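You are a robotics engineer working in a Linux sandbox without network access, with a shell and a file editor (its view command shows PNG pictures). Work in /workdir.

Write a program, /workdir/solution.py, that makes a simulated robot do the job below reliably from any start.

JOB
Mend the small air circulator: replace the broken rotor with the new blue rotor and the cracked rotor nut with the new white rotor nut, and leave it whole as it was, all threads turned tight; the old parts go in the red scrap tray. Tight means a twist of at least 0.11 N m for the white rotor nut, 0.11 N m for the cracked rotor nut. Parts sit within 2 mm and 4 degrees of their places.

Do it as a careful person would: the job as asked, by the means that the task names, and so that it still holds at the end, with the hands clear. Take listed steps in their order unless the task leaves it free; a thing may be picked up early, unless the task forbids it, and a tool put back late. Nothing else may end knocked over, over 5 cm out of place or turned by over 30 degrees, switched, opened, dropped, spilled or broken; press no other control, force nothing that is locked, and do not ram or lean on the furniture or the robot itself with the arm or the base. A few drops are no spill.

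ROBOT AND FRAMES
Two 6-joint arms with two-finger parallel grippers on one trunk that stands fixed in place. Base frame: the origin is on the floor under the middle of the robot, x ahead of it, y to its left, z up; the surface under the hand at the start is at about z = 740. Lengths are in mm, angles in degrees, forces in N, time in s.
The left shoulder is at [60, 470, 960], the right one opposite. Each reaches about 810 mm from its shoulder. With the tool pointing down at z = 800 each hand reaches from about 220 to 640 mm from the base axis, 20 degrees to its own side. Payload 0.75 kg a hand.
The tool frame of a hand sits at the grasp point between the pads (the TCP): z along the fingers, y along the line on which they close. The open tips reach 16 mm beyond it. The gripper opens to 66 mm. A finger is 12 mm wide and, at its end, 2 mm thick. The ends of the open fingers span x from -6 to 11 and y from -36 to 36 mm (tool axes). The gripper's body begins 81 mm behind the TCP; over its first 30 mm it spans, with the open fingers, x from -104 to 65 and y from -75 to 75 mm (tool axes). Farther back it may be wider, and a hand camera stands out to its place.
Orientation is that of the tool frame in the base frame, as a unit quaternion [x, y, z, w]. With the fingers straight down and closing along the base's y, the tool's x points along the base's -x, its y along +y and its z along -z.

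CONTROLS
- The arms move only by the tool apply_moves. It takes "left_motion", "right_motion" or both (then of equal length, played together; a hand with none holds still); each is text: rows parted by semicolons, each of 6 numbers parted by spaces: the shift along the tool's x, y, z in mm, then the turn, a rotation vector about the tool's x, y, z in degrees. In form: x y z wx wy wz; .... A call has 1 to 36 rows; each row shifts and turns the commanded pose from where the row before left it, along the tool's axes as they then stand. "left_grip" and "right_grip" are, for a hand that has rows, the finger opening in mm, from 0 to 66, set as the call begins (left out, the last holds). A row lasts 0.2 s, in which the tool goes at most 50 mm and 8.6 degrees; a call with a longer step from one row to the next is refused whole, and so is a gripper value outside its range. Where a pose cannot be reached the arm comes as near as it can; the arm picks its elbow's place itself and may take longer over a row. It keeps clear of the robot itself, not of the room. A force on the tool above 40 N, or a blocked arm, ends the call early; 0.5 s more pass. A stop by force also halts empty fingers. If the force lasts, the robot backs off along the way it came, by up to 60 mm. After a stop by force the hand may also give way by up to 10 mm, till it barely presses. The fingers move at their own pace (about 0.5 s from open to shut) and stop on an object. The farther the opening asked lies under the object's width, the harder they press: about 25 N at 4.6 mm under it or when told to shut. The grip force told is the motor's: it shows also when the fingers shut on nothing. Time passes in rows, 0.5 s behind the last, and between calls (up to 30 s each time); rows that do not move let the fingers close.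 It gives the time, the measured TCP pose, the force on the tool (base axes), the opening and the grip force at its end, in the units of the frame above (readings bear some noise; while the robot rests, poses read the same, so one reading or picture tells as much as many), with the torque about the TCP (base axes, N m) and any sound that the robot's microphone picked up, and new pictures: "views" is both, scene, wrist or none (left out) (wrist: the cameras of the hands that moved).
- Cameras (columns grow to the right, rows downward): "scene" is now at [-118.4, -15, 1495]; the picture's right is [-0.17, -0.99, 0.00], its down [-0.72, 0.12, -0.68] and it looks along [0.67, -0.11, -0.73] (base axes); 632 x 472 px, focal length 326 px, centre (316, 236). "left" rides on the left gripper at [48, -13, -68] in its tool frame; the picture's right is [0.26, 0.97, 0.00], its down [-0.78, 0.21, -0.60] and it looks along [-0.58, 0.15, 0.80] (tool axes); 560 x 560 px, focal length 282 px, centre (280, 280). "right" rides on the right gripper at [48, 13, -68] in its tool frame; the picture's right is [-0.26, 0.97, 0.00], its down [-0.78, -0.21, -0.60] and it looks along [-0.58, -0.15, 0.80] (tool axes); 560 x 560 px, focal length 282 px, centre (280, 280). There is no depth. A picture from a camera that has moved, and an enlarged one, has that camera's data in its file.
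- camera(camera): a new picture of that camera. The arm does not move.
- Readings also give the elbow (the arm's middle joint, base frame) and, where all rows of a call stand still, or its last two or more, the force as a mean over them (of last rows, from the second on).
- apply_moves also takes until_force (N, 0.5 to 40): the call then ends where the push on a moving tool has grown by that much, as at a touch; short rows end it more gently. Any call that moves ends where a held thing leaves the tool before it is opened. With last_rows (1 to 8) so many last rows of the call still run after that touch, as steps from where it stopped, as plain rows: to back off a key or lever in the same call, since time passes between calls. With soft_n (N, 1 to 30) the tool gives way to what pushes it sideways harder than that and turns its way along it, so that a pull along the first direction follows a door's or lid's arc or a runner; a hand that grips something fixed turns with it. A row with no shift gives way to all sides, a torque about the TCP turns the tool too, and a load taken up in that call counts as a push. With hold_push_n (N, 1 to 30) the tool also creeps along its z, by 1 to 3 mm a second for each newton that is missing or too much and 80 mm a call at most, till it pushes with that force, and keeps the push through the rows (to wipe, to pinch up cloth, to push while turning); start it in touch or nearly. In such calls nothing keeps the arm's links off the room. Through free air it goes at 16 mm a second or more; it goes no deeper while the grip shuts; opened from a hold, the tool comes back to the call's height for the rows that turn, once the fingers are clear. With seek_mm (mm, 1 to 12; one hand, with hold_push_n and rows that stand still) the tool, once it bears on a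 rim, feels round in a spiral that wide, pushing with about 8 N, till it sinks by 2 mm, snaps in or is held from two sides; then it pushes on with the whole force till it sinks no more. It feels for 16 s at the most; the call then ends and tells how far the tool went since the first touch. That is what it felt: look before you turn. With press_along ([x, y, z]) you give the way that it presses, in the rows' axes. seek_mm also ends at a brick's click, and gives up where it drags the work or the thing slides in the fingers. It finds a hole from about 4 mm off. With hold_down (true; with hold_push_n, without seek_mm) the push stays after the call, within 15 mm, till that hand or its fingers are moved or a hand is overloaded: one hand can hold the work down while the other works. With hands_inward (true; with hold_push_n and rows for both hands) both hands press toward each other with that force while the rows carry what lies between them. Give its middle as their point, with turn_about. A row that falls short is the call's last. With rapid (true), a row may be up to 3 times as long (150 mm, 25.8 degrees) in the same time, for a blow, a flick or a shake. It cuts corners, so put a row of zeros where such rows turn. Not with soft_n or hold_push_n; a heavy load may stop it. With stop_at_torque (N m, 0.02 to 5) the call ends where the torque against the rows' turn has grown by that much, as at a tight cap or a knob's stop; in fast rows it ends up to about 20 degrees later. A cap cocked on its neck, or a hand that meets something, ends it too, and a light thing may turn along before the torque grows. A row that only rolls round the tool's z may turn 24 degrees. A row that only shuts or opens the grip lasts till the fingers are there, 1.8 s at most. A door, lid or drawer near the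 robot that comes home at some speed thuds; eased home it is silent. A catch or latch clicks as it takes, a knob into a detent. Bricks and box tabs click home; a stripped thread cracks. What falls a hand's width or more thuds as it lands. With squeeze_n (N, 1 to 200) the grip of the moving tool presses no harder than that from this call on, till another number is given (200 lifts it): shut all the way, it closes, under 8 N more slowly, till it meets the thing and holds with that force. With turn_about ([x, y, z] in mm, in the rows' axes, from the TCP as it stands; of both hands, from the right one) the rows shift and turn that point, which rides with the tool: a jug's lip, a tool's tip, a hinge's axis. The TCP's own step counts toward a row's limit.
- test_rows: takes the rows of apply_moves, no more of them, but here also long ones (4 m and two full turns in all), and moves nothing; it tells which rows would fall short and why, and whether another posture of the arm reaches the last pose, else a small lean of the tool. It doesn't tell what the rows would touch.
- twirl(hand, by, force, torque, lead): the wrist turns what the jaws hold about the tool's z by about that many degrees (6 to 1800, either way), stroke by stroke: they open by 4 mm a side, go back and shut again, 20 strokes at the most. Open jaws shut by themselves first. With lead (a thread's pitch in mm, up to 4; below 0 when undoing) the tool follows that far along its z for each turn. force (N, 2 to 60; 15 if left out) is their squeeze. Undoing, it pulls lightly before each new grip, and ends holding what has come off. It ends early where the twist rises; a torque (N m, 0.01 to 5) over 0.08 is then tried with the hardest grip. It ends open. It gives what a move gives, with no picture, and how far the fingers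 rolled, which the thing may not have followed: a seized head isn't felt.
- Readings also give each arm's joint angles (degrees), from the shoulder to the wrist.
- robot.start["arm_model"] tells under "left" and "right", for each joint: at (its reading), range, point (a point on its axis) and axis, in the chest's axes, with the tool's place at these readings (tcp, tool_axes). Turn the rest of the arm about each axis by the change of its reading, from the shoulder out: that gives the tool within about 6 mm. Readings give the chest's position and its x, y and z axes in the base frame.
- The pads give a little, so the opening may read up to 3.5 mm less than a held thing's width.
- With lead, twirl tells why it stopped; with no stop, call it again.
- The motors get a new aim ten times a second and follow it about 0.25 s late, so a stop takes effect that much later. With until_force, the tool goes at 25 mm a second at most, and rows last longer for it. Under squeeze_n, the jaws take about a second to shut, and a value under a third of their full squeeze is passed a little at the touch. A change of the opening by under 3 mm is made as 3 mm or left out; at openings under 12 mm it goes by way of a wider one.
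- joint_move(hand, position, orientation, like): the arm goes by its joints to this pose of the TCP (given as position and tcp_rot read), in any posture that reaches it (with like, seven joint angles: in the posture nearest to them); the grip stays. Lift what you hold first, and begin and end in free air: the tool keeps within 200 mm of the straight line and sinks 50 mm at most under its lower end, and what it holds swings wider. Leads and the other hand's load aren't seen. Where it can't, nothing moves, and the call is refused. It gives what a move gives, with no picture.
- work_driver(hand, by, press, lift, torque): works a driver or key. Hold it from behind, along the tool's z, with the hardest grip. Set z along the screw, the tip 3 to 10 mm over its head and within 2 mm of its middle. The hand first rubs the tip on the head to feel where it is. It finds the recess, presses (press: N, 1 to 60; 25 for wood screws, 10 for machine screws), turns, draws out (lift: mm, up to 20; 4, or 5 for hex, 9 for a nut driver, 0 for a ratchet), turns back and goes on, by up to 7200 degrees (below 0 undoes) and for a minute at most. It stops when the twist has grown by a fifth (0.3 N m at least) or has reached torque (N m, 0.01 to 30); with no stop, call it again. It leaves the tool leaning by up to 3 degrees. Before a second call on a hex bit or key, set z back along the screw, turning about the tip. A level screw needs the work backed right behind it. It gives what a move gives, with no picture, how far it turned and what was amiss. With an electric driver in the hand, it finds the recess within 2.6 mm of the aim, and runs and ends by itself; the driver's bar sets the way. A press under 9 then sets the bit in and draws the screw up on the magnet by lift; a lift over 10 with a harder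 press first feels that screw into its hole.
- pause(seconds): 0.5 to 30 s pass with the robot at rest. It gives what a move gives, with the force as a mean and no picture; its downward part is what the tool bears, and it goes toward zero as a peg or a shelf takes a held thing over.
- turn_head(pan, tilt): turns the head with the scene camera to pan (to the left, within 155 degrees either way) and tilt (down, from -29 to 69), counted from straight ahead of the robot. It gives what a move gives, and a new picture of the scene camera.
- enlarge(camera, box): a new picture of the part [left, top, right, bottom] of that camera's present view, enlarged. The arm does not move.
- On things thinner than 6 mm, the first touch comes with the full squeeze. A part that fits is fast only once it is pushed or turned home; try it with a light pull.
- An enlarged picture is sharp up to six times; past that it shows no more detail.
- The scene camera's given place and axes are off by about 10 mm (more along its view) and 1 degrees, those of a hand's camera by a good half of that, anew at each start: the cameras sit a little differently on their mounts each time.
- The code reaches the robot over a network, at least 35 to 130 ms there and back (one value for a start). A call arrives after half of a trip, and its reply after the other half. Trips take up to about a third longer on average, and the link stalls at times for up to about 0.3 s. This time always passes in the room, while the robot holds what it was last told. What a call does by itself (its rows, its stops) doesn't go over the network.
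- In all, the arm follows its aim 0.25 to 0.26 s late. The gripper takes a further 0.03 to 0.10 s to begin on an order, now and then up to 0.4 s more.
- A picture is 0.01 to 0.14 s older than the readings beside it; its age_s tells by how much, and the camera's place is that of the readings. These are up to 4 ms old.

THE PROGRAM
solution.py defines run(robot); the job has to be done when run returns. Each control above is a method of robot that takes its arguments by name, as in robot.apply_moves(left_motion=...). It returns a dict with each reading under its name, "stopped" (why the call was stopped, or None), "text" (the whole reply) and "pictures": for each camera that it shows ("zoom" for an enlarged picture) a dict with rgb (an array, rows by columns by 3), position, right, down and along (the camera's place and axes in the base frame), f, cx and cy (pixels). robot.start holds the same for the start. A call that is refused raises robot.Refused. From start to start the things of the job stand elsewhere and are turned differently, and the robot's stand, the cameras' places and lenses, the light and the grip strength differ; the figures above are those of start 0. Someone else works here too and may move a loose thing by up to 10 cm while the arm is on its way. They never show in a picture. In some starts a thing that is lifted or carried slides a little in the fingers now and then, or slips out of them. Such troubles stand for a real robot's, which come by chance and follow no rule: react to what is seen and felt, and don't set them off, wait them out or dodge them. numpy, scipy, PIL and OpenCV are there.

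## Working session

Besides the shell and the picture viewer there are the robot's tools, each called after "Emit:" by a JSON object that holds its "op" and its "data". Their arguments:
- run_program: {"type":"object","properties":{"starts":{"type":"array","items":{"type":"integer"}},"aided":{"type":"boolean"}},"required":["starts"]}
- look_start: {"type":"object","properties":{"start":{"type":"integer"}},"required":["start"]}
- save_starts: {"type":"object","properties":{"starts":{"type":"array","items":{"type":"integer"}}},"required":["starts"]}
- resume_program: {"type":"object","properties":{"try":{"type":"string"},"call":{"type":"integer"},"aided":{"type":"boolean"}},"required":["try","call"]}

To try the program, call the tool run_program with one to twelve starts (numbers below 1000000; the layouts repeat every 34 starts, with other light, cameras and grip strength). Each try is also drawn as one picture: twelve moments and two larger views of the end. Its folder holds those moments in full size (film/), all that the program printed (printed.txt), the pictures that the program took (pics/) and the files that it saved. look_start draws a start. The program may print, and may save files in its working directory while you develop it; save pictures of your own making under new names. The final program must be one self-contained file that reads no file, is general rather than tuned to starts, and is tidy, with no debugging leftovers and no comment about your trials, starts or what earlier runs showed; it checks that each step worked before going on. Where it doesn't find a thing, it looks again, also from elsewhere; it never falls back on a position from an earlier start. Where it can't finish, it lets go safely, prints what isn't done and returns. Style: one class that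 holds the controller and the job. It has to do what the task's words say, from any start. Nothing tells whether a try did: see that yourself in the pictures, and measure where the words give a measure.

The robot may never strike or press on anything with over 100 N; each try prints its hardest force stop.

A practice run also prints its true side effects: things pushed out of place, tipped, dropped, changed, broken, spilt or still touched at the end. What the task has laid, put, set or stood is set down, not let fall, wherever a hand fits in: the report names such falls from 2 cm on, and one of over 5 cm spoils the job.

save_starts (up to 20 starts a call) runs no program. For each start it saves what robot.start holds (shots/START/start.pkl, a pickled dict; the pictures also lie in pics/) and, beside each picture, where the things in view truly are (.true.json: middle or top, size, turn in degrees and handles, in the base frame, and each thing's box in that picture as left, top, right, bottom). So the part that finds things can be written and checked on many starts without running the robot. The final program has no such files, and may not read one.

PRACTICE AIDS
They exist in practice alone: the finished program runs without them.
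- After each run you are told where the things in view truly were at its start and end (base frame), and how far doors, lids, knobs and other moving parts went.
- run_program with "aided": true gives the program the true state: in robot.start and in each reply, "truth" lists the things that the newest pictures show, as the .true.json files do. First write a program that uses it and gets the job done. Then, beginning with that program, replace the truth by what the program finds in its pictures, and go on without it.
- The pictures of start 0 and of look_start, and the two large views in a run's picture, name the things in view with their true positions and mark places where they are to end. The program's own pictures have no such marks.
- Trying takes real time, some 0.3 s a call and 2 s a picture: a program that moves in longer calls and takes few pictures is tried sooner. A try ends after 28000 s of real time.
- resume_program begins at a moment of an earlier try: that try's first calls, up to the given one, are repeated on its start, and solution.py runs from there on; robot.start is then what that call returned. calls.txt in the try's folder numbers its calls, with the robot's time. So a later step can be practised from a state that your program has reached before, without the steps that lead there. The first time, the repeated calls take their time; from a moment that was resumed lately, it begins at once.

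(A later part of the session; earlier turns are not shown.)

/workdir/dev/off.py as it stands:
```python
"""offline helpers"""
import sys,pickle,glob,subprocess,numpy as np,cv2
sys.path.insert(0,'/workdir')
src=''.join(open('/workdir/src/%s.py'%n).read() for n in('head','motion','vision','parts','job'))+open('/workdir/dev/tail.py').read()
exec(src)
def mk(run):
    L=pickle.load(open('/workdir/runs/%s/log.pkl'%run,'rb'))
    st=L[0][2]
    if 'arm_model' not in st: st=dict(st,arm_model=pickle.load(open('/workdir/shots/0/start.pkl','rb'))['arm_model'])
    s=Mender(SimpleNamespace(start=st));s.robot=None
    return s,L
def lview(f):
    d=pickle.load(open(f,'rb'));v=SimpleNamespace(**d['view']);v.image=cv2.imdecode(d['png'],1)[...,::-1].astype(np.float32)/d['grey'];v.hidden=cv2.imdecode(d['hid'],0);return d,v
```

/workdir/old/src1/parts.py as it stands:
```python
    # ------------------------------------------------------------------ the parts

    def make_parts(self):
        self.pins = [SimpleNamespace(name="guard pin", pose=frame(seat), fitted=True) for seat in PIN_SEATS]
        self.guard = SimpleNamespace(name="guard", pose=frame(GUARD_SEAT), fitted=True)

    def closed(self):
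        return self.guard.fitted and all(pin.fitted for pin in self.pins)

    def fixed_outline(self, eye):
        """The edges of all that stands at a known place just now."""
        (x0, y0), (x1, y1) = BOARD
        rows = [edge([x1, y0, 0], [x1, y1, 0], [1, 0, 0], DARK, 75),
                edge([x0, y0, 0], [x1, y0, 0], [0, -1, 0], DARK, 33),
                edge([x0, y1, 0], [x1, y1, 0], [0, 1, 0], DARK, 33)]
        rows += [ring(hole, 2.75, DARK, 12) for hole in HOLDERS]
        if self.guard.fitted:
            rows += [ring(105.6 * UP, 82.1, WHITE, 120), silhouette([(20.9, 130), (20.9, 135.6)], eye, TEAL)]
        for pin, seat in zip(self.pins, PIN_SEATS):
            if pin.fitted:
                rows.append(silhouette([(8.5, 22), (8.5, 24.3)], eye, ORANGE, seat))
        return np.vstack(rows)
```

```bash
cd /workdir && cat src/parts.py
```

```text
    # ------------------------------------------------------------------ the things

    @staticmethod
    def make_thing(name, outline, pitch, state="fixed", seat=None, level=0, turns=(0,), grain=1.0, **sizes):
        """A thing that can be found by its outline, searched in steps of its pitch and at these turns.

        A part also has a radius, a height, the width and height of its grip, a seat in the fan
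        the height over that seat at which it enters it, and how far in it must be to have found its way.
        """
        return SimpleNamespace(name=name, outline=outline, pitch=pitch, state=state, seat=seat, level=level,
                               turns=turns, grain=grain, pose=frame(level * UP), proud=0, refuted=[], **sizes)

    def make_parts(self):
        make = self.make_thing
        nut = dict(pitch=2.5, seat=100 * UP, grain=3, radius=14, height=18, width=24.2, grip=5, entry=10, bite=1.8,
                   pinch=0)
        rotor = dict(pitch=4, seat=72 * UP, turns=range(-36, 36, 6), radius=63, height=28, width=30.8, grip=18,
                     entry=38, bite=4, pinch=1.5)
        self.fan = make("fan", self.fan_outline, 2, radius=101)
        self.lugs = make("lugs", self.lug_outline, 1.5)
        self.holders = [make("pin holder", holder_outline, 1, grain=1.5, radius=16) for _ in HOLDERS]
        for holder, place in zip(self.holders, HOLDERS):
            holder.pose = frame(place)
        self.tray = make("scrap tray", tray_outline, 8, "missing", turns=range(-90, 90, 6), grain=2.5, radius=85)
        self.pins = [make("guard pin", partial(silhouette, PIN, RED), 1.5, "fitted", lug + 93 * UP, grain=1.5,
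                          radius=9, height=25, width=15.5, grip=16.5, entry=11, bite=6, pinch=1.5) for lug in LUGS]
        self.guard = make("guard", self.guard_outline, 3, "fitted", 94 * UP,
                          radius=101, height=42, width=40.7, grip=33, entry=7, bite=3.5, pinch=1.5)
        self.old_nut = make("cracked rotor nut", lambda eye: self.nut_outline(self.old_nut, RED, eye), state="fitted", **nut)
        self.new_nut = make("white rotor nut", lambda eye: self.nut_outline(self.new_nut, WHITE, eye), state="missing", **nut)
        self.old_rotor = make("broken rotor", partial(rotor_outline, YELLOW), state="fitted", **rotor)
        self.new_rotor = make("blue rotor", partial(rotor_outline, BLUE), state="missing", **rotor)
        self.parts = [*self.pins, self.guard, self.old_nut, self.old_rotor, self.new_nut, self.new_rotor]
        self.follow_fan()

    def fan_outline(self, eye):
        if self.guard.state != "fitted":
            return np.vstack([rim_outline(100, 2.9), ring(100 * UP, 74.9, DARK, 60)])
        rows = rim_outline(104.2, 3.35)
        for pin, lug in zip(self.pins, LUGS):
            if pin.state == "fitted":
                head = far_side(ring(lug + 115.9 * UP, 8.5, ORANGE, 40), eye)
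                rows = np.vstack([rows[norm((rows[:, :3] - lug)[:, :2], axis=1) > 13], head])
        return rows

    def lug_outline(self, eye):
        rows = self.fan_outline(eye)
        return rows[norm(rows[:, :2], axis=1) > 83]

    def guard_outline(self, eye):
        """The hub; in the hand also the rim, which is hard to tell from the pale table."""
        hub = far_side(ring(40.2 * UP, 20.9, TEAL, 60), eye)
        return np.vstack([hub, rim_outline(10.2, 3.35)]) if self.guard.state == "held" else hub

    @staticmethod
    def nut_outline(nut, colour, eye):
        """In the hand's shade a nut's own colour doesn't stand out."""
        return silhouette(NUT, ANY if nut.state == "held" else colour, eye)

    def seat_of(self, part):
        return carry(self.fan.pose, part.seat)

    def follow_fan(self):
        for part in self.parts:
            if part.state == "fitted":
                part.pose, part.level = self.fan.pose @ frame(part.seat + part.proud * UP), part.seat[2] + part.proud

    def locate(self, view, thing, span):
        """Measure a standing thing within span of where it is believed to be. Tells whether it is there."""
        pose = upright(np.r_[thing.pose[:2, 3], thing.level], turn_of(thing.pose))
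        pose = self.scan(view, thing, pose, span, thing.turns)[1]
        result = self.refine(view, thing, pose, len(thing.turns) > 1)
        if thing is self.fan:
            pose = self.scan(view, self.lugs, view.pose @ result.pose, 0, range(-35, 36))[1]
            turned = self.refine(view, thing, upright(np.r_[pose[:2, 3], 0], turn_of(pose)), True)
            if turned.hits >= result.hits + (6 if abs(turn_of(inv(pose) @ thing.pose)) > 3 else -3):
                result = turned
        found = result.hits >= 15 and result.share > 0.55 and result.odds < 25
        if found:
            thing.pose = view.pose @ result.pose
        if thing is self.fan:
            self.follow_fan()
        return found

    def refine(self, view, thing, pose, turning):
        relative = inv(view.pose) @ pose
        distance = norm(carry(relative, thing.outline(inv(relative)[:3, 3])[:, :3]), axis=1).mean()
        return self.match(view, relative, thing.outline, [4, 4, 0.8, 0.3, 0.3, 4 if turning else 0.01],
                          max(4, 1.5 * thing.pitch * view.focal / distance), grain=thing.grain)

    def sight(self, arm, thing, span=10):
        """Take a picture from the hand and locate the thing in it."""
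        view = self.look(arm, thing.pose[:3, 3] + 10 * UP if thing.radius < 20 else None)
        if arm.held:
            relative = inv(self.lens(arm, arm.fit)) @ arm.held.in_hand
            self.hide(view, carry(relative, arm.held.outline(inv(relative)[:3, 3])[:, :3]))
        return self.locate(view, thing, span)

    def confirm(self, arm, thing, span=14):
        if not self.sight(arm, thing, span):
            raise Setback("the %s isn't seen where it should be" % thing.name)

    def survey(self):
        """Measure the fan from above its middle, where both lugs show."""
        arm, pose = self.right, aim(self.fan.pose[:3, 3], turn_of(self.fan.pose))
        self.park(self.left)
        self.travel(arm, self.raised(arm, pose, 175 if self.guard.state == "fitted" else 158))
        self.confirm(arm, self.fan)

    def measure_hold(self, arm):
        """Measure how the held part sits in the fingers. Tells whether it was seen."""
        part = arm.held
        view = self.look(arm, carry(self.tool(arm), self.pinch(part)) if part.radius < 20 else None)
        pinch = inv(part.in_hand) @ frame(self.pinch(part))
        jacobian = slopes(lambda x: step_of(pinch @ nudge(x) @ inv(pinch)), np.zeros(6))[1]
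        spread = jacobian @ np.diag(np.square([2, 0.5, 2, 0.7, 3, 3 if part.radius > 20 else 1])) @ jacobian.T
        relative = inv(self.lens(arm, arm.fit)) @ part.in_hand
        for reach in (2, 5, 10):
            result = self.match(view, relative, part.outline, spread * reach / 2, reach * view.focal / 110,
                                grain=part.grain)
            if result.hits >= 15 and result.share > 0.6:
                part.in_hand = self.lens(arm, arm.fit) @ result.pose
                return True
        return False

    def lose(self, arm):
        """The held part is gone from the fingers: expect it straight below."""
        part, arm.held = arm.held, None
        pose = self.tool(arm) @ part.in_hand
        part.state, part.level = "loose", self.floor(pose[:2, 3])
        if part in self.pins and norm(HOLDERS[:, :2] - pose[:2, 3], axis=1).min() < 4 and pose[2, 3] < 14:
            part.state, part.level = "stowed", 1
        if norm(self.seat_of(part)[:2] - pose[:2, 3]) < 6:
            part.state = "fitted"
        part.pose = upright(np.r_[pose[:2, 3], part.level], turn_of(pose))
        self.follow_fan()
        raise Setback("the %s slipped out of the fingers" % part.name)

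    def search(self, thing):
        """Look for a missing thing all over the board: with the head first, then also from the hands."""
        for arm in self.arms:
            self.park(arm)
        views = [self.overview()]
        for arm, y in [(self.right, -190), (self.right, 30), (self.left, 250)] if thing.refuted else ():
            if arm.views and not arm.held:
                self.travel(arm, self.outlook(arm, np.array([-20.0, y, 0]), 0, 5, 240), grip=66)
                views.append(self.look(arm))
                self.park(arm)
        finds = [self.scan(view, thing, upright([x, y, self.floor([x, y])], turn_of(thing.pose)), 45, thing.turns[::2])
                 for view in views for x in range(-160, 121, 70) for y in range(-490, 421, 70)]
        finds = [(score, pose) for score, pose in finds if norm((pose - self.fan.pose)[:2, 3]) > 95
                 and all(norm(pose[:2, 3] - place) > 15 for place in thing.refuted[1:])]
        score, pose = max(finds, key=lambda find: find[0])
        if score < 0.3:
            thing.refuted.append(self.fan.pose[:2, 3])
            raise Setback("the %s isn't seen" % thing.name)
        thing.pose, thing.level, thing.state = pose, self.floor(pose[:2, 3]), "loose"

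    @staticmethod
    def floor(place):
        """The height of the board at this place, or that of the table beside it."""
        return 0 if (BOARD[0] < place[:2]).all() and (place[:2] < BOARD[1]).all() else GUARD_REST[2]

    # ------------------------------------------------------------------ planning

    @staticmethod
    def pinch(part):
        """The point between the pads that lies on the held part's axis."""
        return np.array([part.pinch, 0, 11.0])

    def grip_pose(self, part, place, heading, lean):
        """The tool's pose for holding the part upright with its foot at the place."""
        height = part.grip + 8 * np.sin(np.radians(lean)) + 5 * np.cos(np.radians(lean))
        return aim(place + height * UP, heading, lean) @ frame(-self.pinch(part))

    @staticmethod
    def carry_pose(part, target, heading):
        """The tool's pose that stands the held part at the target; without a heading, turned like it, too."""
        tool = inv(part.in_hand)
        if heading is None:
            return target @ tool
        return upright(target[:3, 3], heading + 90 - bearing(tool[:3, 1])) @ tool

    def bulk(self, but):
        """Upright cylinders round all that stands about, but for one part."""
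        rows = [np.c_[carry(self.fan.pose, FAN_BULK[:, :3] * [1, 1, 0])[:, :2], FAN_BULK[:, 2:]],
                [[x, y, 16, 12] for x, y, _ in HOLDERS]]
        rows += [[[*part.pose[:2, 3], part.radius, part.level + part.height]] for part in self.parts
                 if part is not but and (part.state in ("loose", "stowed") or part.state == "fitted" == self.guard.state)]
        return np.vstack(rows)

    def clearance(self, arm, part, pose):
        """How far the open hand keeps from the tray's rim and from all else at this pose."""
        fingers = mirrored(FINGER_CORNERS + [0, part.width / 2 + 7, 0])
        points = carry(pose, np.vstack([fingers, mirrored(BODY_CORNERS), carry(arm.lens, CAMERA_CORNERS)]))
        bulk = self.bulk(part)
        beside = norm(points[:, None, :2] - bulk[:, :2], axis=2) - bulk[:, 2]
        return min(points[len(fingers):, 2].min() - 27, np.maximum(beside - 2, points[:, 2:] - bulk[:, 3]).min())

    def heading_for(self, arm, part, place, lean):
        """The most fitting heading at which the arm can hold the part at this place and above it, or None."""
        best = self.azimuth(arm, place)
        if part is self.guard:
            headings = [turn_of(self.fan.pose if place[2] > 50 else part.pose)]
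        elif part in self.pins and place[2] > 50:
            headings = np.linspace(turn_of(self.fan.pose), best, 5)
        else:
            headings = best + np.array(sorted(range(-120, 121, 15), key=abs))
        poses = [self.grip_pose(part, place, heading, lean) for heading in headings]
        rooms = [10 if place[2] > 50 else min(self.clearance(arm, part, pose), 10) for pose in poses]
        for k in sorted(range(len(poses)), key=lambda k: 0.4 * k - rooms[k]):
            if rooms[k] > 3 and all(self.joints_for(arm, shifted(poses[k], lift * UP)) is not None
                                    for lift in (part.entry + 20, 0)):
                return headings[k]
        return None

    def plan(self, arm, part, places, leans=range(0, 51, 5)):
        """The least lean at which the arm can hold the part at all these places, with a heading for each."""
        for lean in leans:
            headings = [self.heading_for(arm, part, place, lean) for place in places]
            if None not in headings:
                return SimpleNamespace(lean=lean, headings=headings)
        return None

    def relay_spot(self, part):
        """A free spot on the board that both arms reach with upright fingers, or nearly so."""
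        bulk = self.bulk(part)
        spots = [np.array([x, y, 0.0]) for x in range(-155, -50, 15) for y in range(-90, 300, 15)]
        spots.sort(key=lambda spot: max(norm(spot - self.mount(arm)[:3, 3]) for arm in self.arms))
        for spot in spots:
            room = min((norm(bulk[:, :2] - spot[:2], axis=1) - bulk[:, 2]).min(),
                       (np.abs(carry(inv(self.tray.pose), spot)[:2]) - TRAY).max())
            if room > part.radius + 20 and all(self.plan(arm, part, [spot], (0, 10, 20)) for arm in self.arms):
                return spot
        raise Setback("no room to pass the %s from hand to hand" % part.name)
```

```bash
cd /workdir && cat src/job.py; cat mk.sh dev/tail.py dev/res.py dev/y2.py
```

```text
    # ------------------------------------------------------------------ handling

    def approach(self, arm, part, heading, lean):
        """Look at the part from just above, and bring the open fingers round it."""
        for _ in range(3):
            place = part.pose[:3, 3]
            pose = self.grip_pose(part, place, heading, lean)
            self.travel(arm, self.raised(arm, pose, pose[2, 3] + HOVER), grip=part.width + 14)
            if part.state == "fitted":
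                self.confirm(arm, self.fan)
            if not self.sight(arm, part, 5 if part.state == "fitted" else 30):
                part.state = "missing"
                part.refuted.append(place[:2])
                raise Setback("the %s isn't where it was seen" % part.name)
            if norm(part.pose[:3, 3] - place) < 10:
                break
        part.refuted.clear()
        pose = self.grip_pose(part, part.pose[:3, 3], heading, lean)
        if part.level < 50 and self.clearance(arm, part, pose) < 2:
            raise Setback("there is no room for the hand at the %s" % part.name)
        if not self.move(arm, pose) or norm(self.settle(arm, self.pinch(part), carry(pose, self.pinch(part)), 1, 4)) > 4:
            raise Setback("the fingers met something on the way to the %s" % part.name)
        self.relax(arm)

    def shut_on(self, arm, part):
        self.set_grip(arm, 0)
        if abs(arm.gap - part.width) > 2.8:
            self.set_grip(arm, part.width + 14)
            raise Setback("the fingers didn't close on the %s" % part.name)

    def take_over(self, arm, part):
        """Note that the part now rides with the hand, midway between the pads."""
        part.in_hand = inv(self.tool(arm)) @ part.pose
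        part.in_hand[1, 3] -= carry(part.in_hand, (part.grip + 5) * UP)[1]
        arm.held, part.state = part, "held"

    def pick(self, arm, part, plan):
        lift = part.entry + 15 if part.state in ("fitted", "stowed") else 15
        self.approach(arm, part, plan.headings[0], plan.lean)
        if part in self.pins and part.state == "fitted":
            self.unlatch(arm, part)
        else:
            self.shut_on(arm, part)
        self.take_over(arm, part)
        self.rise(arm, lift)

    def unlatch(self, arm, pin):
        """Free a pin from its catch without tipping the light fan, and take it by its head.

        Fingers that shut with their tips pressed on the lug squeeze the head upward; a gentle pull helps.
        """
        point = self.pinch(pin)
        place = carry(self.grip_pose(pin, pin.pose[:3, 3], 0, pin.lean), point)
        for push in (8, 12, 16, 6, 10):
            self.sound = ""
            self.set_grip(arm, pin.width + 3.5)
            self.creep(arm, point, place - 6 * UP, push)
            low = carry(self.tool(arm), point)
            self.shut_on(arm, pin)
            for pull in range(0, 16, 3):
                if "pop" in self.sound or carry(self.tool(arm), point)[2] > low[2] + 5:
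                    break
                self.creep(arm, point, low + UP, -pull)
            self.creep(arm, point, low + 2 * UP)
            self.set_grip(arm, pin.width + 3.5)
            if "pop" in self.sound:
                self.settle(arm, point, place + UP, 1.2, 4)
                self.shut_on(arm, pin)
            if "pop" in self.sound:
                pin.pose = shifted(pin.pose, UP)
                return
        raise Setback("the guard pin doesn't come loose")

    def release(self, arm, state, level):
        part, arm.held = arm.held, None
        pose = self.tool(arm) @ part.in_hand
        part.pose, part.level, part.state = upright(np.r_[pose[:2, 3], level], turn_of(pose)), level, state
        self.set_grip(arm, part.width + 14)
        self.follow_fan()
        self.rise(arm, part.height - part.grip + 10)

    def set_down(self, arm, target, heading, state="loose"):
        part = arm.held
        self.travel(arm, shifted(self.carry_pose(part, target, heading), 30 * UP))
        self.measure_hold(arm)
        self.move(arm, shifted(self.carry_pose(part, target, heading), -0.5 * UP), pace=10, free=False)
        self.release(arm, state, target[2, 3])

    def insert(self, arm, host, seat, heading):
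        """Bring the held part into its seat in the host. Where it is blocked, tap on the likeliest untried place."""
        part = arm.held
        self.travel(arm, shifted(self.carry_pose(part, host.pose @ frame(seat), heading), (part.entry + 15) * UP))
        if not self.measure_hold(arm):
            raise Setback("the %s isn't seen in the fingers" % part.name)
        if part is not self.guard:
            self.confirm(arm, host, 8)
        foot, mouth = part.in_hand[:3, 3], carry(host.pose, seat + part.entry * UP)
        self.move(arm, shifted(self.carry_pose(part, host.pose @ frame(seat), heading), (part.entry + 5) * UP))
        slant = self.levers(arm, foot)[:, 1] / self.levers(arm, foot)[2, 1]
        places = np.array([[x, y, 0] for x in range(-12, 13) for y in range(-12, 13)]) / 3
        odds, drift = np.exp(-norm(places, axis=1) ** 2 / 3.5), np.zeros(3)
        for _ in range(9):
            offset = places[(np.exp(-norm(places[:, None] - places, axis=2) ** 4) @ odds).argmax()]
            self.settle(arm, foot, mouth + offset - drift + 3.5 * slant, 0.5, 6)
            self.creep(arm, foot, mouth + offset - drift - slant)
            above = self.lower(arm, foot, mouth + offset - (part.bite + 2.5) * UP, 3.5)
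            landed = (carry(self.tool(arm), foot) - mouth) * [1, 1, 0]
            if above < 2.5 or self.holds_fast(arm):
                return
            odds *= 1 - 0.85 * np.exp(-norm(places - landed, axis=1) ** 4)
            drift += 0.4 * np.clip(landed - offset, -1, 1)
        raise Setback("the %s doesn't go into its place" % part.name)

    def holds_fast(self, arm):
        """Pull lightly on the held part. Tells whether it stayed; otherwise the hand is a little higher now."""
        foot = arm.held.in_hand[:3, 3]
        low = carry(self.tool(arm), foot)
        for pull in (0, 2, 4):
            self.creep(arm, foot, low + 5 * UP, -pull)
            if carry(self.tool(arm), foot)[2] > low[2] + 2.8:
                return False
        self.relax(arm)
        return True

    def need(self, arm, part, places, leans=range(0, 51, 5)):
        plan = self.plan(arm, part, places, leans)
        if plan is None:
            raise Setback("the %s hand finds no way to hold the %s" % (arm.name, part.name))
        self.park(self.left if arm is self.right else self.right)
        return plan

    def carry_to(self, arm, part, place):
        """Pick the part up unless it is in the hand. Gives the heading for holding it at the place."""
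        if arm.held is not part:
            if part.state == "missing":
                self.search(part)
            plan = self.need(arm, part, [part.pose[:3, 3], place])
            part.lean = plan.lean
            self.pick(arm, part, plan)
        return self.need(arm, part, [place], [part.lean]).headings[0]

    def bring_within_reach(self, arm, part, place, leans):
        """Have a part stand where this arm can pick it up for the place, moving it with either arm if need be."""
        if part.state == "missing":
            self.search(part)
        if arm.held is part and not self.plan(arm, part, [place], [part.lean]):
            carrier = arm
        elif arm.held is part or part.state != "held" and self.plan(arm, part, [part.pose[:3, 3], place], leans):
            return
        else:
            plans = [(plan.lean, k) for k, other in enumerate(self.arms)
                     if (plan := self.plan(other, part, [part.pose[:3, 3]]))]
            carrier = next((other for other in self.arms if other.held is part), None)
            if carrier is None and not plans:
                raise Setback("neither hand can get at the %s" % part.name)
            carrier = carrier or self.arms[min(plans)[1]]
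        spot = self.relay_spot(part)
        self.set_down(carrier, frame(spot), self.carry_to(carrier, part, spot))

    # ------------------------------------------------------------------ the nuts

    def sweep(self, nut):
        """The lean, and the first and last heading of the widest stroke that the arm can make on the shaft."""
        arm, place = self.right, self.seat_of(nut)
        middle = self.azimuth(arm, place)
        for lean, half in ((0, 135), (8, 75), (12, 65), (16, 55), (24, 45)):
            if all(self.joints_for(arm, self.grip_pose(nut, place + 12 * UP, middle + turn, lean)) is not None
                   for turn in (-half, 0, half)):
                return lean, middle - half, middle + half
        raise Setback("the shaft is out of reach")

    def twist(self, nut, start, end, lean, push=0, pace=21, **options):
        """Turn the hand about the nut's axis from one heading to another. Tells whether it got there."""
        arm = self.right
        path = [self.joints_for(arm, self.grip_pose(nut, nut.pose[:3, 3], heading, lean))
                for heading in np.linspace(start, end, int(abs(end - start) / pace) + 2)]
        if any(q is None for q in path):
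            raise Setback("the shaft is out of reach")
        path = np.array(path[:1] * (2 if push else 0) + path) + (arm.q - path[0]) * [1, 1, 1, 1, 1, 0]
        return self.follow(arm, path, wound=self.winding(arm, self.pinch(nut), push), rapid=True, **options)

    def swing_back(self, nut, start, end, lean):
        """Let go of the nut, turn the open hand back and centre it for the next stroke."""
        arm, point = self.right, self.pinch(nut)
        self.relax(arm)
        self.set_grip(arm, nut.width + 14)
        self.twist(nut, start, end, lean)
        self.sight(arm, self.fan, 6)
        self.settle(arm, point, carry(self.grip_pose(nut, nut.pose[:3, 3], end, lean), point), 0.8, 4)
        self.relax(arm)

    def follow_thread(self, nut, turn):
        nut.proud = np.clip(nut.proud + turn / 360 * THREAD_PITCH, 0, THREAD_LENGTH)
        self.follow_fan()

    def wrench(self, nut, turn, push):
        """Turn the nut a little while pressing the fan down. Gives how far the fan turned along."""
        arm, (lean, first, last) = self.right, self.sweep(nut)
        start, before = (first + last - turn) / 2, turn_of(self.fan.pose)
        self.approach(arm, nut, start, lean)
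        self.shut_on(arm, nut)
        self.twist(nut, start, start + turn, lean, push, pace=4)
        self.relax(arm)
        self.set_grip(arm, nut.width + 14)
        self.survey()
        return wrapped(turn_of(self.fan.pose) - before)

    def unscrew(self):
        arm, nut = self.right, self.old_nut
        if nut.state != "fitted":
            return
        self.survey()
        for push in (10, 16, 22) if nut.proud == 0 else ():
            turned = self.wrench(nut, 28, push)
            if turned < 8:
                break
            self.wrench(nut, -turned, 0)
        lean, first, last = self.sweep(nut)
        self.approach(arm, nut, first, lean)
        turns = nut.proud / THREAD_PITCH
        while turns < 2 * THREAD_LENGTH / THREAD_PITCH:
            self.shut_on(arm, nut)
            self.twist(nut, first, last, lean, 8)
            self.follow_thread(nut, last - first)
            turns += (last - first) / 360
            if turns > THREAD_LENGTH / THREAD_PITCH + 0.7 and self.comes_off(nut, lean):
                return
            self.swing_back(nut, last, first, lean)
        raise Setback("the cracked nut doesn't come off")

    def comes_off(self, nut, lean):
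        """Lift the gripped nut a little, and keep it if the fan stays behind."""
        arm, low = self.right, self.tool(self.right)
        self.take_over(arm, nut)
        self.rise(arm, 10)
        if self.tool(arm)[2, 3] > low[2, 3] + 5 and self.sight(arm, self.fan, 4):
            nut.lean = lean
            self.rise(arm, 12)
            return True
        self.move(arm, low, free=False)
        arm.held, nut.state = None, "fitted"
        return False

    def screw_on(self):
        """Run the white nut down till its twist shows it tight, and find it tight again under a new grip."""
        arm, nut = self.right, self.new_nut
        self.survey()
        lean, first, last = self.sweep(nut)
        self.approach(arm, nut, last, lean)
        tight = False
        for _ in range(int(10 * 360 / (last - first))):
            self.shut_on(arm, nut)
            end = first
            if nut.proud - (last - first) / 360 * THREAD_PITCH > 0.5:
                self.turn_down(nut, last, first, lean, 21)
            else:
                was_tight = tight
                end, tight = self.feel_down(nut, last, first, lean, 3 if tight else 10)
                if was_tight and tight and last - end < 40:
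                    self.relax(arm)
                    self.set_grip(arm, nut.width + 14)
                    return
            self.swing_back(nut, end, last, lean)
        raise Setback("the white nut doesn't get tight")

    def turn_down(self, nut, start, end, lean, pace):
        """Turn the nut on with the fan pressed down. Gives its twist beyond the wrist's usual friction."""
        self.twist(nut, start, end, lean, 10, pace)
        self.follow_thread(nut, end - start)
        self.twists.append(self.now["right_ft_torque"][2])
        return self.twists[-1] - np.median(self.twists)

    def feel_down(self, nut, start, end, lean, step):
        """Make a stroke in short steps till the twist is high, or stays raised as the fan slips.

        Gives the last heading, and whether that happened.
        """
        heading, raised = start, 0
        while heading - step >= end:
            twist = self.turn_down(nut, heading, heading - step, lean, 8)
            heading, raised = heading - step, raised + step if twist > TIGHT else 0
            if twist > 1.8 * TIGHT or raised > 22:
                return heading, True
            step = 3.5 if twist > 0.6 * TIGHT else min(2 * step, 10)
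        return heading, False

    # ------------------------------------------------------------------ the steps

    def prepare(self):
        for arm in self.arms:
            self.park(arm)
        if not self.right.views:
            self.find_fan()
            self.calibrate(self.right, RIGHT_OUTLOOKS)
            self.park(self.right)
        if not self.left.views:
            self.calibrate(self.left, LEFT_OUTLOOKS)
        for thing in (self.new_nut, self.new_rotor, self.tray):
            self.search(thing)

    def draw_pin(self, pin, holder):
        arm = self.right
        heading = self.carry_to(arm, pin, holder.pose[:3, 3] + UP)
        self.insert(arm, holder, UP, heading)
        self.lower(arm, pin.in_hand[:3, 3], holder.pose[:3, 3] + 2 * UP, 3)
        self.release(arm, "stowed", 1)

    def lay_guard_aside(self):
        self.carry_to(self.right, self.guard, GUARD_REST)
        self.set_down(self.right, upright(GUARD_REST, turn_of(self.fan.pose)), None)

    def scrap(self, part, offset):
        arm = self.left
        self.bring_within_reach(arm, part, carry(self.tray.pose, offset), range(0, 36, 5))
        heading = self.carry_to(arm, part, carry(self.tray.pose, offset))
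        self.travel(arm, shifted(self.carry_pose(part, self.tray.pose @ frame(offset), heading), 130 * UP))
        if not self.locate(self.overview(), self.tray, 110):
            self.search(self.tray)
            raise Setback("the scrap tray isn't where it was seen")
        self.set_down(arm, self.tray.pose @ frame(offset), heading, "scrapped")

    def fit_rotor(self):
        arm, rotor = self.right, self.new_rotor
        self.bring_within_reach(arm, rotor, self.seat_of(rotor), range(0, 21, 5))
        heading = self.carry_to(arm, rotor, self.seat_of(rotor))
        self.insert(arm, self.fan, rotor.seat, heading)
        self.move(arm, self.carry_pose(rotor, frame(self.seat_of(rotor)), heading), pace=6, free=False)
        self.release(arm, "fitted", rotor.seat[2])

    def start_nut(self):
        arm, nut = self.right, self.new_nut
        self.bring_within_reach(arm, nut, self.seat_of(nut), range(0, 21, 5))
        heading = self.carry_to(arm, nut, self.seat_of(nut))
        self.insert(arm, self.fan, nut.seat, heading)
        nut.pose = self.tool(arm) @ nut.in_hand
        self.twist(nut, heading, heading - 40, nut.lean, 3, pace=8)
        if not self.holds_fast(arm):
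            raise Setback("the white nut doesn't take the thread")
        nut.proud = THREAD_LENGTH - 40 / 360 * THREAD_PITCH
        self.release(arm, "fitted", nut.seat[2])

    def fit_guard(self):
        arm, guard = self.right, self.guard
        if arm.held is not guard:
            self.survey()
        self.carry_to(arm, guard, self.seat_of(guard))
        self.insert(arm, self.fan, guard.seat, None)
        self.lower(arm, guard.in_hand[:3, 3], self.seat_of(guard) - 2 * UP, 3)
        if abs(turn_of(self.fan.pose)) > 4:
            guard.pose, self.fan.pose = self.tool(arm) @ guard.in_hand, frame(self.fan.pose[:3, 3])
            self.twist(guard, turn_of(guard.pose), 0, guard.lean, 2, pace=4)
            self.relax(arm)
        self.release(arm, "fitted", guard.seat[2])

    def fit_pin(self, pin):
        arm = self.right
        heading = self.carry_to(arm, pin, self.seat_of(pin))
        self.insert(arm, self.fan, pin.seat, heading)
        self.sound = ""
        place = carry(self.tool(arm), pin.in_hand[:3, 3])
        for force in (4, 10, 16, 24):
            if "snap" not in self.sound:
                self.lower(arm, pin.in_hand[:3, 3], np.r_[place[:2], pin.seat[2] - 2], force, 0)
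        self.relax(arm)
        self.release(arm, "fitted", pin.seat[2])
        if "snap" not in self.sound:
            self.press_pin(pin, heading)

    def press_pin(self, pin, heading):
        arm, top = self.right, self.seat_of(pin) + 24.5 * UP
        tip = np.array([3 + min(pin.lean / 2, 5), 0, 16])
        pose = aim(top, heading, pin.lean) @ frame(-tip)
        self.travel(arm, self.raised(arm, pose, pose[2, 3] + 16), grip=0)
        self.settle(arm, tip, top + 8 * UP, 1, 4)
        for force in (8, 16, 24):
            if "snap" not in self.sound:
                self.lower(arm, tip, top - 3 * UP, force, 0)
        self.rise(arm, 20)

    def steps(self):
        near, far = self.pins
        return [("finding the fan and the parts", self.prepare),
                ("drawing the first guard pin", partial(self.draw_pin, near, self.holders[1])),
                ("drawing the second guard pin", partial(self.draw_pin, far, self.holders[0])),
                ("lifting off the guard", self.lay_guard_aside),
                ("unscrewing the cracked nut", self.unscrew),
                ("putting the cracked nut in the tray", partial(self.scrap, self.old_nut, [-75, 0, 4])),
                ("putting the broken rotor in the tray", partial(self.scrap, self.old_rotor, [30, 0, 4])),
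                ("fitting the blue rotor", self.fit_rotor),
                ("setting the white nut on the shaft", self.start_nut),
                ("screwing the white nut tight", self.screw_on),
                ("fitting the guard", self.fit_guard),
                ("fitting the second guard pin", partial(self.fit_pin, far)),
                ("fitting the first guard pin", partial(self.fit_pin, near))]


    def withdraw(self):
        """After a setback, stop pressing and bring both hands clear of the work."""
        for arm in self.arms:
            if self.tool(arm)[2, 3] < 150:
                self.relax(arm)
                if not arm.held and arm.gap > 5:
                    self.set_grip(arm, min(arm.gap + 5, 66))
                self.rise(arm, 40)

    def attempt(self, name, step):
        for _ in range(4):
            try:
                step()
                return True
            except Setback as setback:
                print("While %s: %s." % (name, setback))
                self.withdraw()
        return False
#!/bin/bash
# mk.sh experiment : build a development solution.py
cd /workdir; cat src/head.py src/motion.py src/vision.py src/parts.py $(ls src/job.py 2>/dev/null) dev/tail.py dev/res.py dev/$1.py > solution.py; python3 -m py_compile solution.py

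import pickle, sys, time, traceback, os
np.set_printoptions(precision=1,suppress=True,linewidth=200)
class Logged:
    def __init__(self, robot):
        self._r=robot; self.start=robot.start; self.Refused=robot.Refused
        self.log=[('start',{},self._strip(robot.start),None)]; self.tag=None; self.base=0
    def _strip(self,r):
        d=dict(r)
        if d.get('pictures'): d['pictures']={c:{k:v for k,v in p.items() if k!='rgb'} for c,p in d['pictures'].items()}
        return d
    def n(self): return self.base+len(self.log)-1
    def __getattr__(self,n):
        f=getattr(self._r,n)
        def g(**k):
            r=f(**k); self.log.append((n,k,self._strip(r),self.tag))
            if r.get('stopped'): print('  STOP',self.n(),n,r['stopped'][:110])
            snd=[l for l in r.get('text','').split('\n') if 'sound' in l.lower() or 'heard' in l.lower()]
            if snd: print('  SOUND',self.n(),r.get('heard'))
            return r
        return g
    def save(self): pickle.dump(self.log,open('log.pkl','wb'))
def things(s): return [s.fan,s.tray,*s.holders,*s.parts]
def dump(s,name='state'):
    T=things(s)
    d=dict(head=s.head_error,origin=s.origin,greys=s.greys,true0=s.true0,n=s.robot.n(),arms=[{k:v for k,v in vars(a).items() if k!='held'}|{'held':[i for i,t in enumerate(T) if t is a.held]} for a in s.arms],
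           things=[{k:v for k,v in vars(t).items() if k in('pose','state','level','proud','refuted','in_hand','lean','idle_twist')} for t in T])
    pickle.dump(d,open(name+'.pkl','wb'));print('== dump',name,'call',s.robot.n(),'t',s.now['t'])
def load(s,f):
    d=pickle.load(open('/workdir/runs/'+f+'.pkl','rb'));T=things(s);s.origin,s.greys,s.true0=d['origin'],d['greys'],d['true0']
    s.head_error=d.get('head',np.eye(4))
    if s.robot: s.robot.base=d['n']
    for t,x in zip(T,d['things']): vars(t).update(x)
    for a,x in zip(s.arms,d['arms']): vars(a).update(x);a.wound=x.get('wound',0);a.friction=x.get('friction',FRICTION.copy());a.held=T[x['held'][0]] if x['held'] else None
TN={'guard':'front guard','fan':'small fan body','scrap tray':'red scrap tray'}
def truth(s,name,near=None):
    L=[(np.r_[t['centre'][:2],t['foot_top_z'][0]]-s.true0,t['yaw'],t['tilt']) for t in s.robot.log[-1][2].get('truth',[]) if t['name']==TN.get(name,name) and 'centre' in t]
    if near is not None: L=sorted(L,key=lambda x:norm(x[0]-near))[:1]
    return ' '.join('%s y%d t%d'%(p.round().astype(int).tolist(),y+90,t) for p,y,t in L)
def tr(s,*names):
    s.call('camera',camera='scene');return ' | '.join(n+' '+truth(s,n) for n in names)
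def ps(P): return '%s y%.1f t%.1f'%(P[:3,3],turn_of(P),np.degrees(np.arccos(min(1,P[2,2]))))
def st(s,a,p=np.zeros(3)):
    return '%d pt %s lag %s F %s Mz %.2f gap %.1f'%(s.robot.n(),carry(s.tool(a),p),a.command-s.aim_for(a,a.q),np.array(s.now[a.name+'_wrist_force']),s.now[a.name+'_ft_torque'][2],a.gap)
def spy(s,verbose=True):
    last={};M=Mender
    def match(view,relative,shape,*a,**k):
        r=M.match(s,view,relative,shape,*a,**k);last.update(r=r,view=view,shape=shape,rs=last.get('rs',[])[-3:]+[r]);return r
    def show():
        r=last['r'];return 'h%d s%.2f o%.0f'%(r.hits,r.share,r.odds)
    def save(tag):
        v,r=last['view'],last['r'];im=np.clip(v.image*s.greys[v.camera],0,255)[...,::-1].astype(np.uint8).copy()
        for u in s.project(v,carry(r.pose,last['shape'](inv(r.pose)[:3,3])[:,:3])):
            if abs(u).max()<2000: cv2.circle(im,(int(u[0]),int(u[1])),1,(0,255,0) if s.shown(v,u) else (0,0,255),-1)
        cv2.imwrite('o_%03d_%s.jpg'%(s.robot.n(),tag.replace(' ','_')),im)
        raw=np.clip(v.image*s.greys[v.camera],0,255)[...,::-1].round().astype(np.uint8)
        pickle.dump(dict(view={k:x for k,x in vars(v).items() if k not in('image','hidden')},png=cv2.imencode('.png',raw)[1],hid=cv2.imencode('.png',v.hidden)[1],grey=s.greys[v.camera],tag=tag,pose=r.pose,before=last.get('before')),open('o_%03d.pkl'%s.robot.n(),'wb'))
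    def locate(view,thing,span):
        last['before']=dict(pose=thing.pose,level=thing.level,span=span,states=[p.state for p in s.parts])
        ok=M.locate(s,view,thing,span)
        if thing is s.fan: last['r']=min(last['rs'][-2:],key=lambda r:norm(view.pose@r.pose-thing.pose))
        save(thing.name)
        print('  ',s.robot.n(),'loc' if ok else 'NOLOC',thing.name,show(),ps(view.pose@last['r'].pose),'T',truth(s,thing.name,thing.pose[:3,3]));return ok
    def measure_hold(arm):
        p=arm.held;b=p.in_hand;last['before']=dict(in_hand=b,lens=s.lens(arm,arm.fit),states=[p.state for p in s.parts]);ok=M.measure_hold(s,arm);save('held '+p.name)
        print('  ',s.robot.n(),'hold' if ok else 'NOHOLD',p.name,show(),'d',step_of(p.in_hand@inv(b))[3:],p.in_hand[:3,3]-b[:3,3],ps(s.tool(arm)@p.in_hand),'T',truth(s,p.name,(s.tool(arm)@p.in_hand)[:3,3]));return ok
    def sight_scene(arm,view):
        last['before']=None;ok=M.sight_scene(s,arm,view);save('cal');print('%s%d/%.2f'%('' if ok else 'NO',last['r'].hits,last['r'].share),end=' ');return ok
    def search(t):
        M.search(s,t);print('   search',t.name,ps(t.pose),'T',truth(s,t.name))
    def plan(arm,part,places,leans=range(0,51,5)):
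        return M.plan(s,arm,part,places,leans)
    def approach(arm,part,heading,lean):
        print('  ',s.robot.n(),'approach',arm.name,part.name,'hd %.0f lean %d'%(heading,lean));M.approach(s,arm,part,heading,lean)
    def shut_on(arm,part):
        try: M.shut_on(s,arm,part)
        finally:
            if part.state!='fitted' or 'nut' not in part.name or VERBOSE: print('   shut',st(s,arm,s.pinch(part)))
    def creep(arm,point,goal,push=0):
        r=M.creep(s,arm,point,goal,push)
        if sys._getframe(1).f_code.co_name!='settle': print('  ',s.robot.n(),'creep',goal,push,'err',carry(s.tool(arm),point)-goal,'Fz',s.now[arm.name+'_wrist_force'][2])
        else: errs.append(carry(s.tool(arm),point)-goal)
        return r
    errs=[]
    def settle(arm,point,goal,slack=.6,tries=10):
        errs.clear();e0=carry(s.tool(arm),point)-goal;r=M.settle(s,arm,point,goal,slack,tries)
        if slack<.6: print('   settle',e0,len(errs),*errs[-2:],'fr',(arm.friction*100).astype(int))
        return r
    def twist(nut,start,end,lean,push=0,pace=21,**o):
        r=M.twist(s,nut,start,end,lean,push,pace,**o)
        if s.right.gap<30 and abs(end-start)<11 and s.now['right_ft_torque'][2]<np.median(s.twists+[.08])+.1: print('%.2f'%s.now['right_ft_torque'][2],end=' ')
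        elif s.right.gap<30 or nut is s.guard: print('   tw',s.robot.n(),'%.0f'%(end-start),'p%.1f'%nut.proud,carry(s.tool(s.right),s.pinch(nut))-nut.pose[:3,3],'Mz',s.now['right_ft_torque'][2],'j6 %.2f'%((s.right.command-s.right.q)[5]),tr(s,nut.name,'fan') if VERBOSE and 'white' in nut.name else '')
        return r
    def lose(arm):
        print('   LOSE',arm.held.name,ps(s.tool(arm)@arm.held.in_hand));M.lose(s,arm)
    for f in (lose,match,locate,measure_hold,sight_scene,search,approach,shut_on,creep,twist,settle): setattr(s,f.__name__,f)
VERBOSE=False
def go(s,first=0,last=99):
    for k,(name,step) in list(enumerate(s.steps()))[first:last]:
        print('##',k,name)
        def noisy():
            try: step()
            except Setback as e:
                print('  SETBACK',s.robot.n(),[(p.name,p.state,ps(p.pose),truth(s,p.name)) for p in s.parts if p.state=='missing' or p.name in str(e) and 'slipped' in str(e)]);raise
        if not s.attempt(name,noisy): print('GAVE UP');return
        dump(s,'s%02d'%(k+1))
    for a in s.arms: s.park(a)
def run(robot):
    r=Logged(robot); out=sys.stdout; sys.stdout=open('out.txt','w',buffering=1); t0=time.time()
    try:
        s=Mender(r);spy(s);s.true0=np.array([[*t['centre'][:2],749] for t in s.now.get('truth',[]) if t['name']=='small fan body']+[[0,0,749]])[0]
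        main(s)
    except Exception: traceback.print_exc(file=sys.stdout)
    finally: print('real time',round(time.time()-t0),'cpu',round(time.process_time()));r.save(); sys.stdout.close(); sys.stdout=out
import glob
def resume(s):
    """find the dump that matches this moment"""
    if s.now['t']<1: return 0
    L=[]
    for f in sorted(glob.glob('/workdir/runs/*/s[01]*.pkl'))[::-1]:
        d=pickle.load(open(f,'rb'));L.append((abs(d['arms'][1]['q']-s.right.q).max()+abs(d['arms'][0]['q']-s.left.q).max(),len(L),f))
    e,_,f=min(L);print('resumed',f[14:],e)
    if e>2: raise Exception('no dump')
    load(s,f[14:-4]);return int(f[-6:-4])
def main(s):
    go(s,resume(s),LAST)
LAST=14;VERBOSE=False
```

View /workdir/start0/pics/000_scene.png

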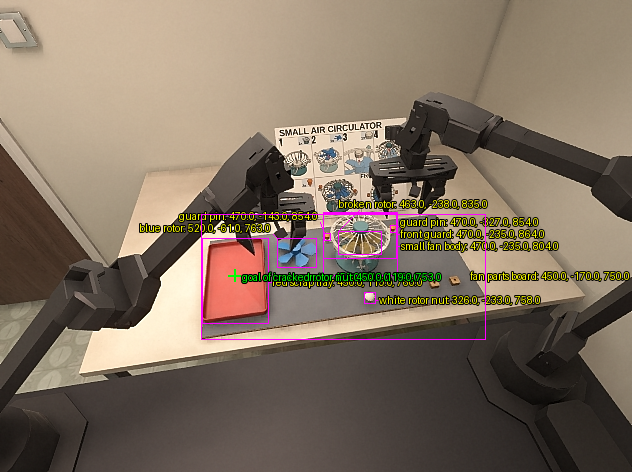

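```bash
cd /workdir && cat dev/t_plan.py; cat dev/lay.py; cat show.sh f.sh; ls dev; ls runs | tail -30
```

```text
exec(open('/workdir/dev/off.py').read())
import json
for i in range(34):
    th=[]
    for c in ('scene','left','right'): th+=json.load(open(f'/workdir/shots/{i}/pics/000_{c}.true.json'))['things']
    g=lambda n:[t for t in th if t['name']==n and 'centre' in t][0]
    s=Mender(SimpleNamespace(start=pickle.load(open(f'/workdir/shots/{i}/start.pkl','rb'))))
    s.origin=np.r_[g('small fan body')['centre'][:2],749]
    for t,n in((s.new_nut,'white rotor nut'),(s.new_rotor,'blue rotor'),(s.tray,'red scrap tray')):
        t.pose=upright(np.r_[np.array(g(n)['centre'][:2])-s.origin[:2],0],g(n)['yaw']+90);t.state='loose'
    s.guard.state='loose';s.guard.pose=upright(GUARD_REST);s.guard.level=-9
    for p,h in zip(s.pins,HOLDERS): p.state='stowed';p.pose=frame(h+UP);p.level=1
    o='%d %s sw%d'%(i,s.origin[:2].astype(int),s.sweep(s.old_nut)[0])
    for p in(s.new_rotor,s.new_nut):
        d=s.plan(s.right,p,[p.pose[:3,3],s.seat_of(p)],range(0,21,5))
        o+=' | %s '%p.pose[:2,3].astype(int)+('direct %d h%d'%(d.lean,d.headings[0]-s.azimuth(s.right,p.pose[:3,3])) if d else 'relay %s'%[getattr(s.plan(a,p,[p.pose[:3,3]]),'lean',None) for a in s.arms])
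        p.state='fitted'
    print(o.replace('  ',' '))
import json,numpy as np,pickle
for i in range(34):
    th=[]
    for c in ('scene','left','right'):
        th+=json.load(open(f'shots/{i}/pics/000_{c}.true.json'))['things']
    def g(n):
        for t in th:
            if t['name']==n and 'centre' in t: return t
    s=pickle.load(open(f'shots/{i}/start.pkl','rb'))
    f=np.array(g('small fan body')['centre']);o=''
    for n in ('white rotor nut','blue rotor','red scrap tray','fan parts board'):
        t=g(n)
        if t is None: o+=' None';continue
        p=np.array(t['centre']);o+=' | %s y%d R%d L%d'%((p-f)[:2].astype(int).tolist(),t['yaw'],np.hypot(p[0]-60,p[1]+470),np.hypot(p[0]-60,p[1]-470)) if n!='fan parts board' else ''
    print(i,f[:2].astype(int).tolist(),g('small fan body')['yaw'],'R%d'%np.hypot(f[0]-60,f[1]+470),o)
#!/bin/bash
for d in /workdir/runs/$1_*; do echo "=== ${d##*/}"; sed 's/lag \[[^]]*\]//; s/  */ /g; s/\[ /[/g' $d/out.txt | grep -v -e '^ File' -e '^ [~^]' -e '^Traceback' -e '^ self\.' -e '^ main(s' -e '^ go(s' -e '^ print(' ${2:+-e "$2"} | cut -c1-${3:-200}; done
#!/bin/bash
# f.sh run from to [width]
echo "=== $1"; sed 's/lag \[[^]]*\]//; s/  */ /g; s/\[ /[/g; s/\(\.[0-9]\)[0-9]\{5,\}/\1/g' /workdir/runs/$1/out.txt | awk "/^## $2 /{p=1} /^## $3 /{p=0} p" | cut -c1-${4:-170}
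a1.py
a2.py
a3.py
a4.py
a5.py
a6.py
a7.py
ba.pkl
ba.py
ba2.pkl
ba2.py
base.py
core0.py
drift.py
e1.py
e2.py
e3.py
e4.py
e5.py
e6.py
fan0.pkl
fan0.py
fing.pkl
fing.py
g1.py
geo.py
he.pkl
jl.py
kin.py
lag.py
lags.npy
lagstat.py
lay.py
logger.py
off.py
rep.py
res.py
sub.py
t.py
t_head.py
t_p4.py
t_plan.py
tail.py
tl.py
vis0.py
x1.py
x2.py
x3.py
x4.py
x5.py
x6.py
x7.py
x8.py
y1.py
y2.py
y3.py
z1.py
037_start7
038_start7
039_start7
040_start0
040_start5
041_start0
041_start12
041_start5
041_start9
042_start5
043_start5
044_start5
045_start5
046_start5
047_start5
048_start5
049_start1
049_start17
049_start2
049_start20
049_start22
049_start26
049_start30
049_start33
049_start4
049_start7
049_start8
049_start9
050_start20
050_start9
```

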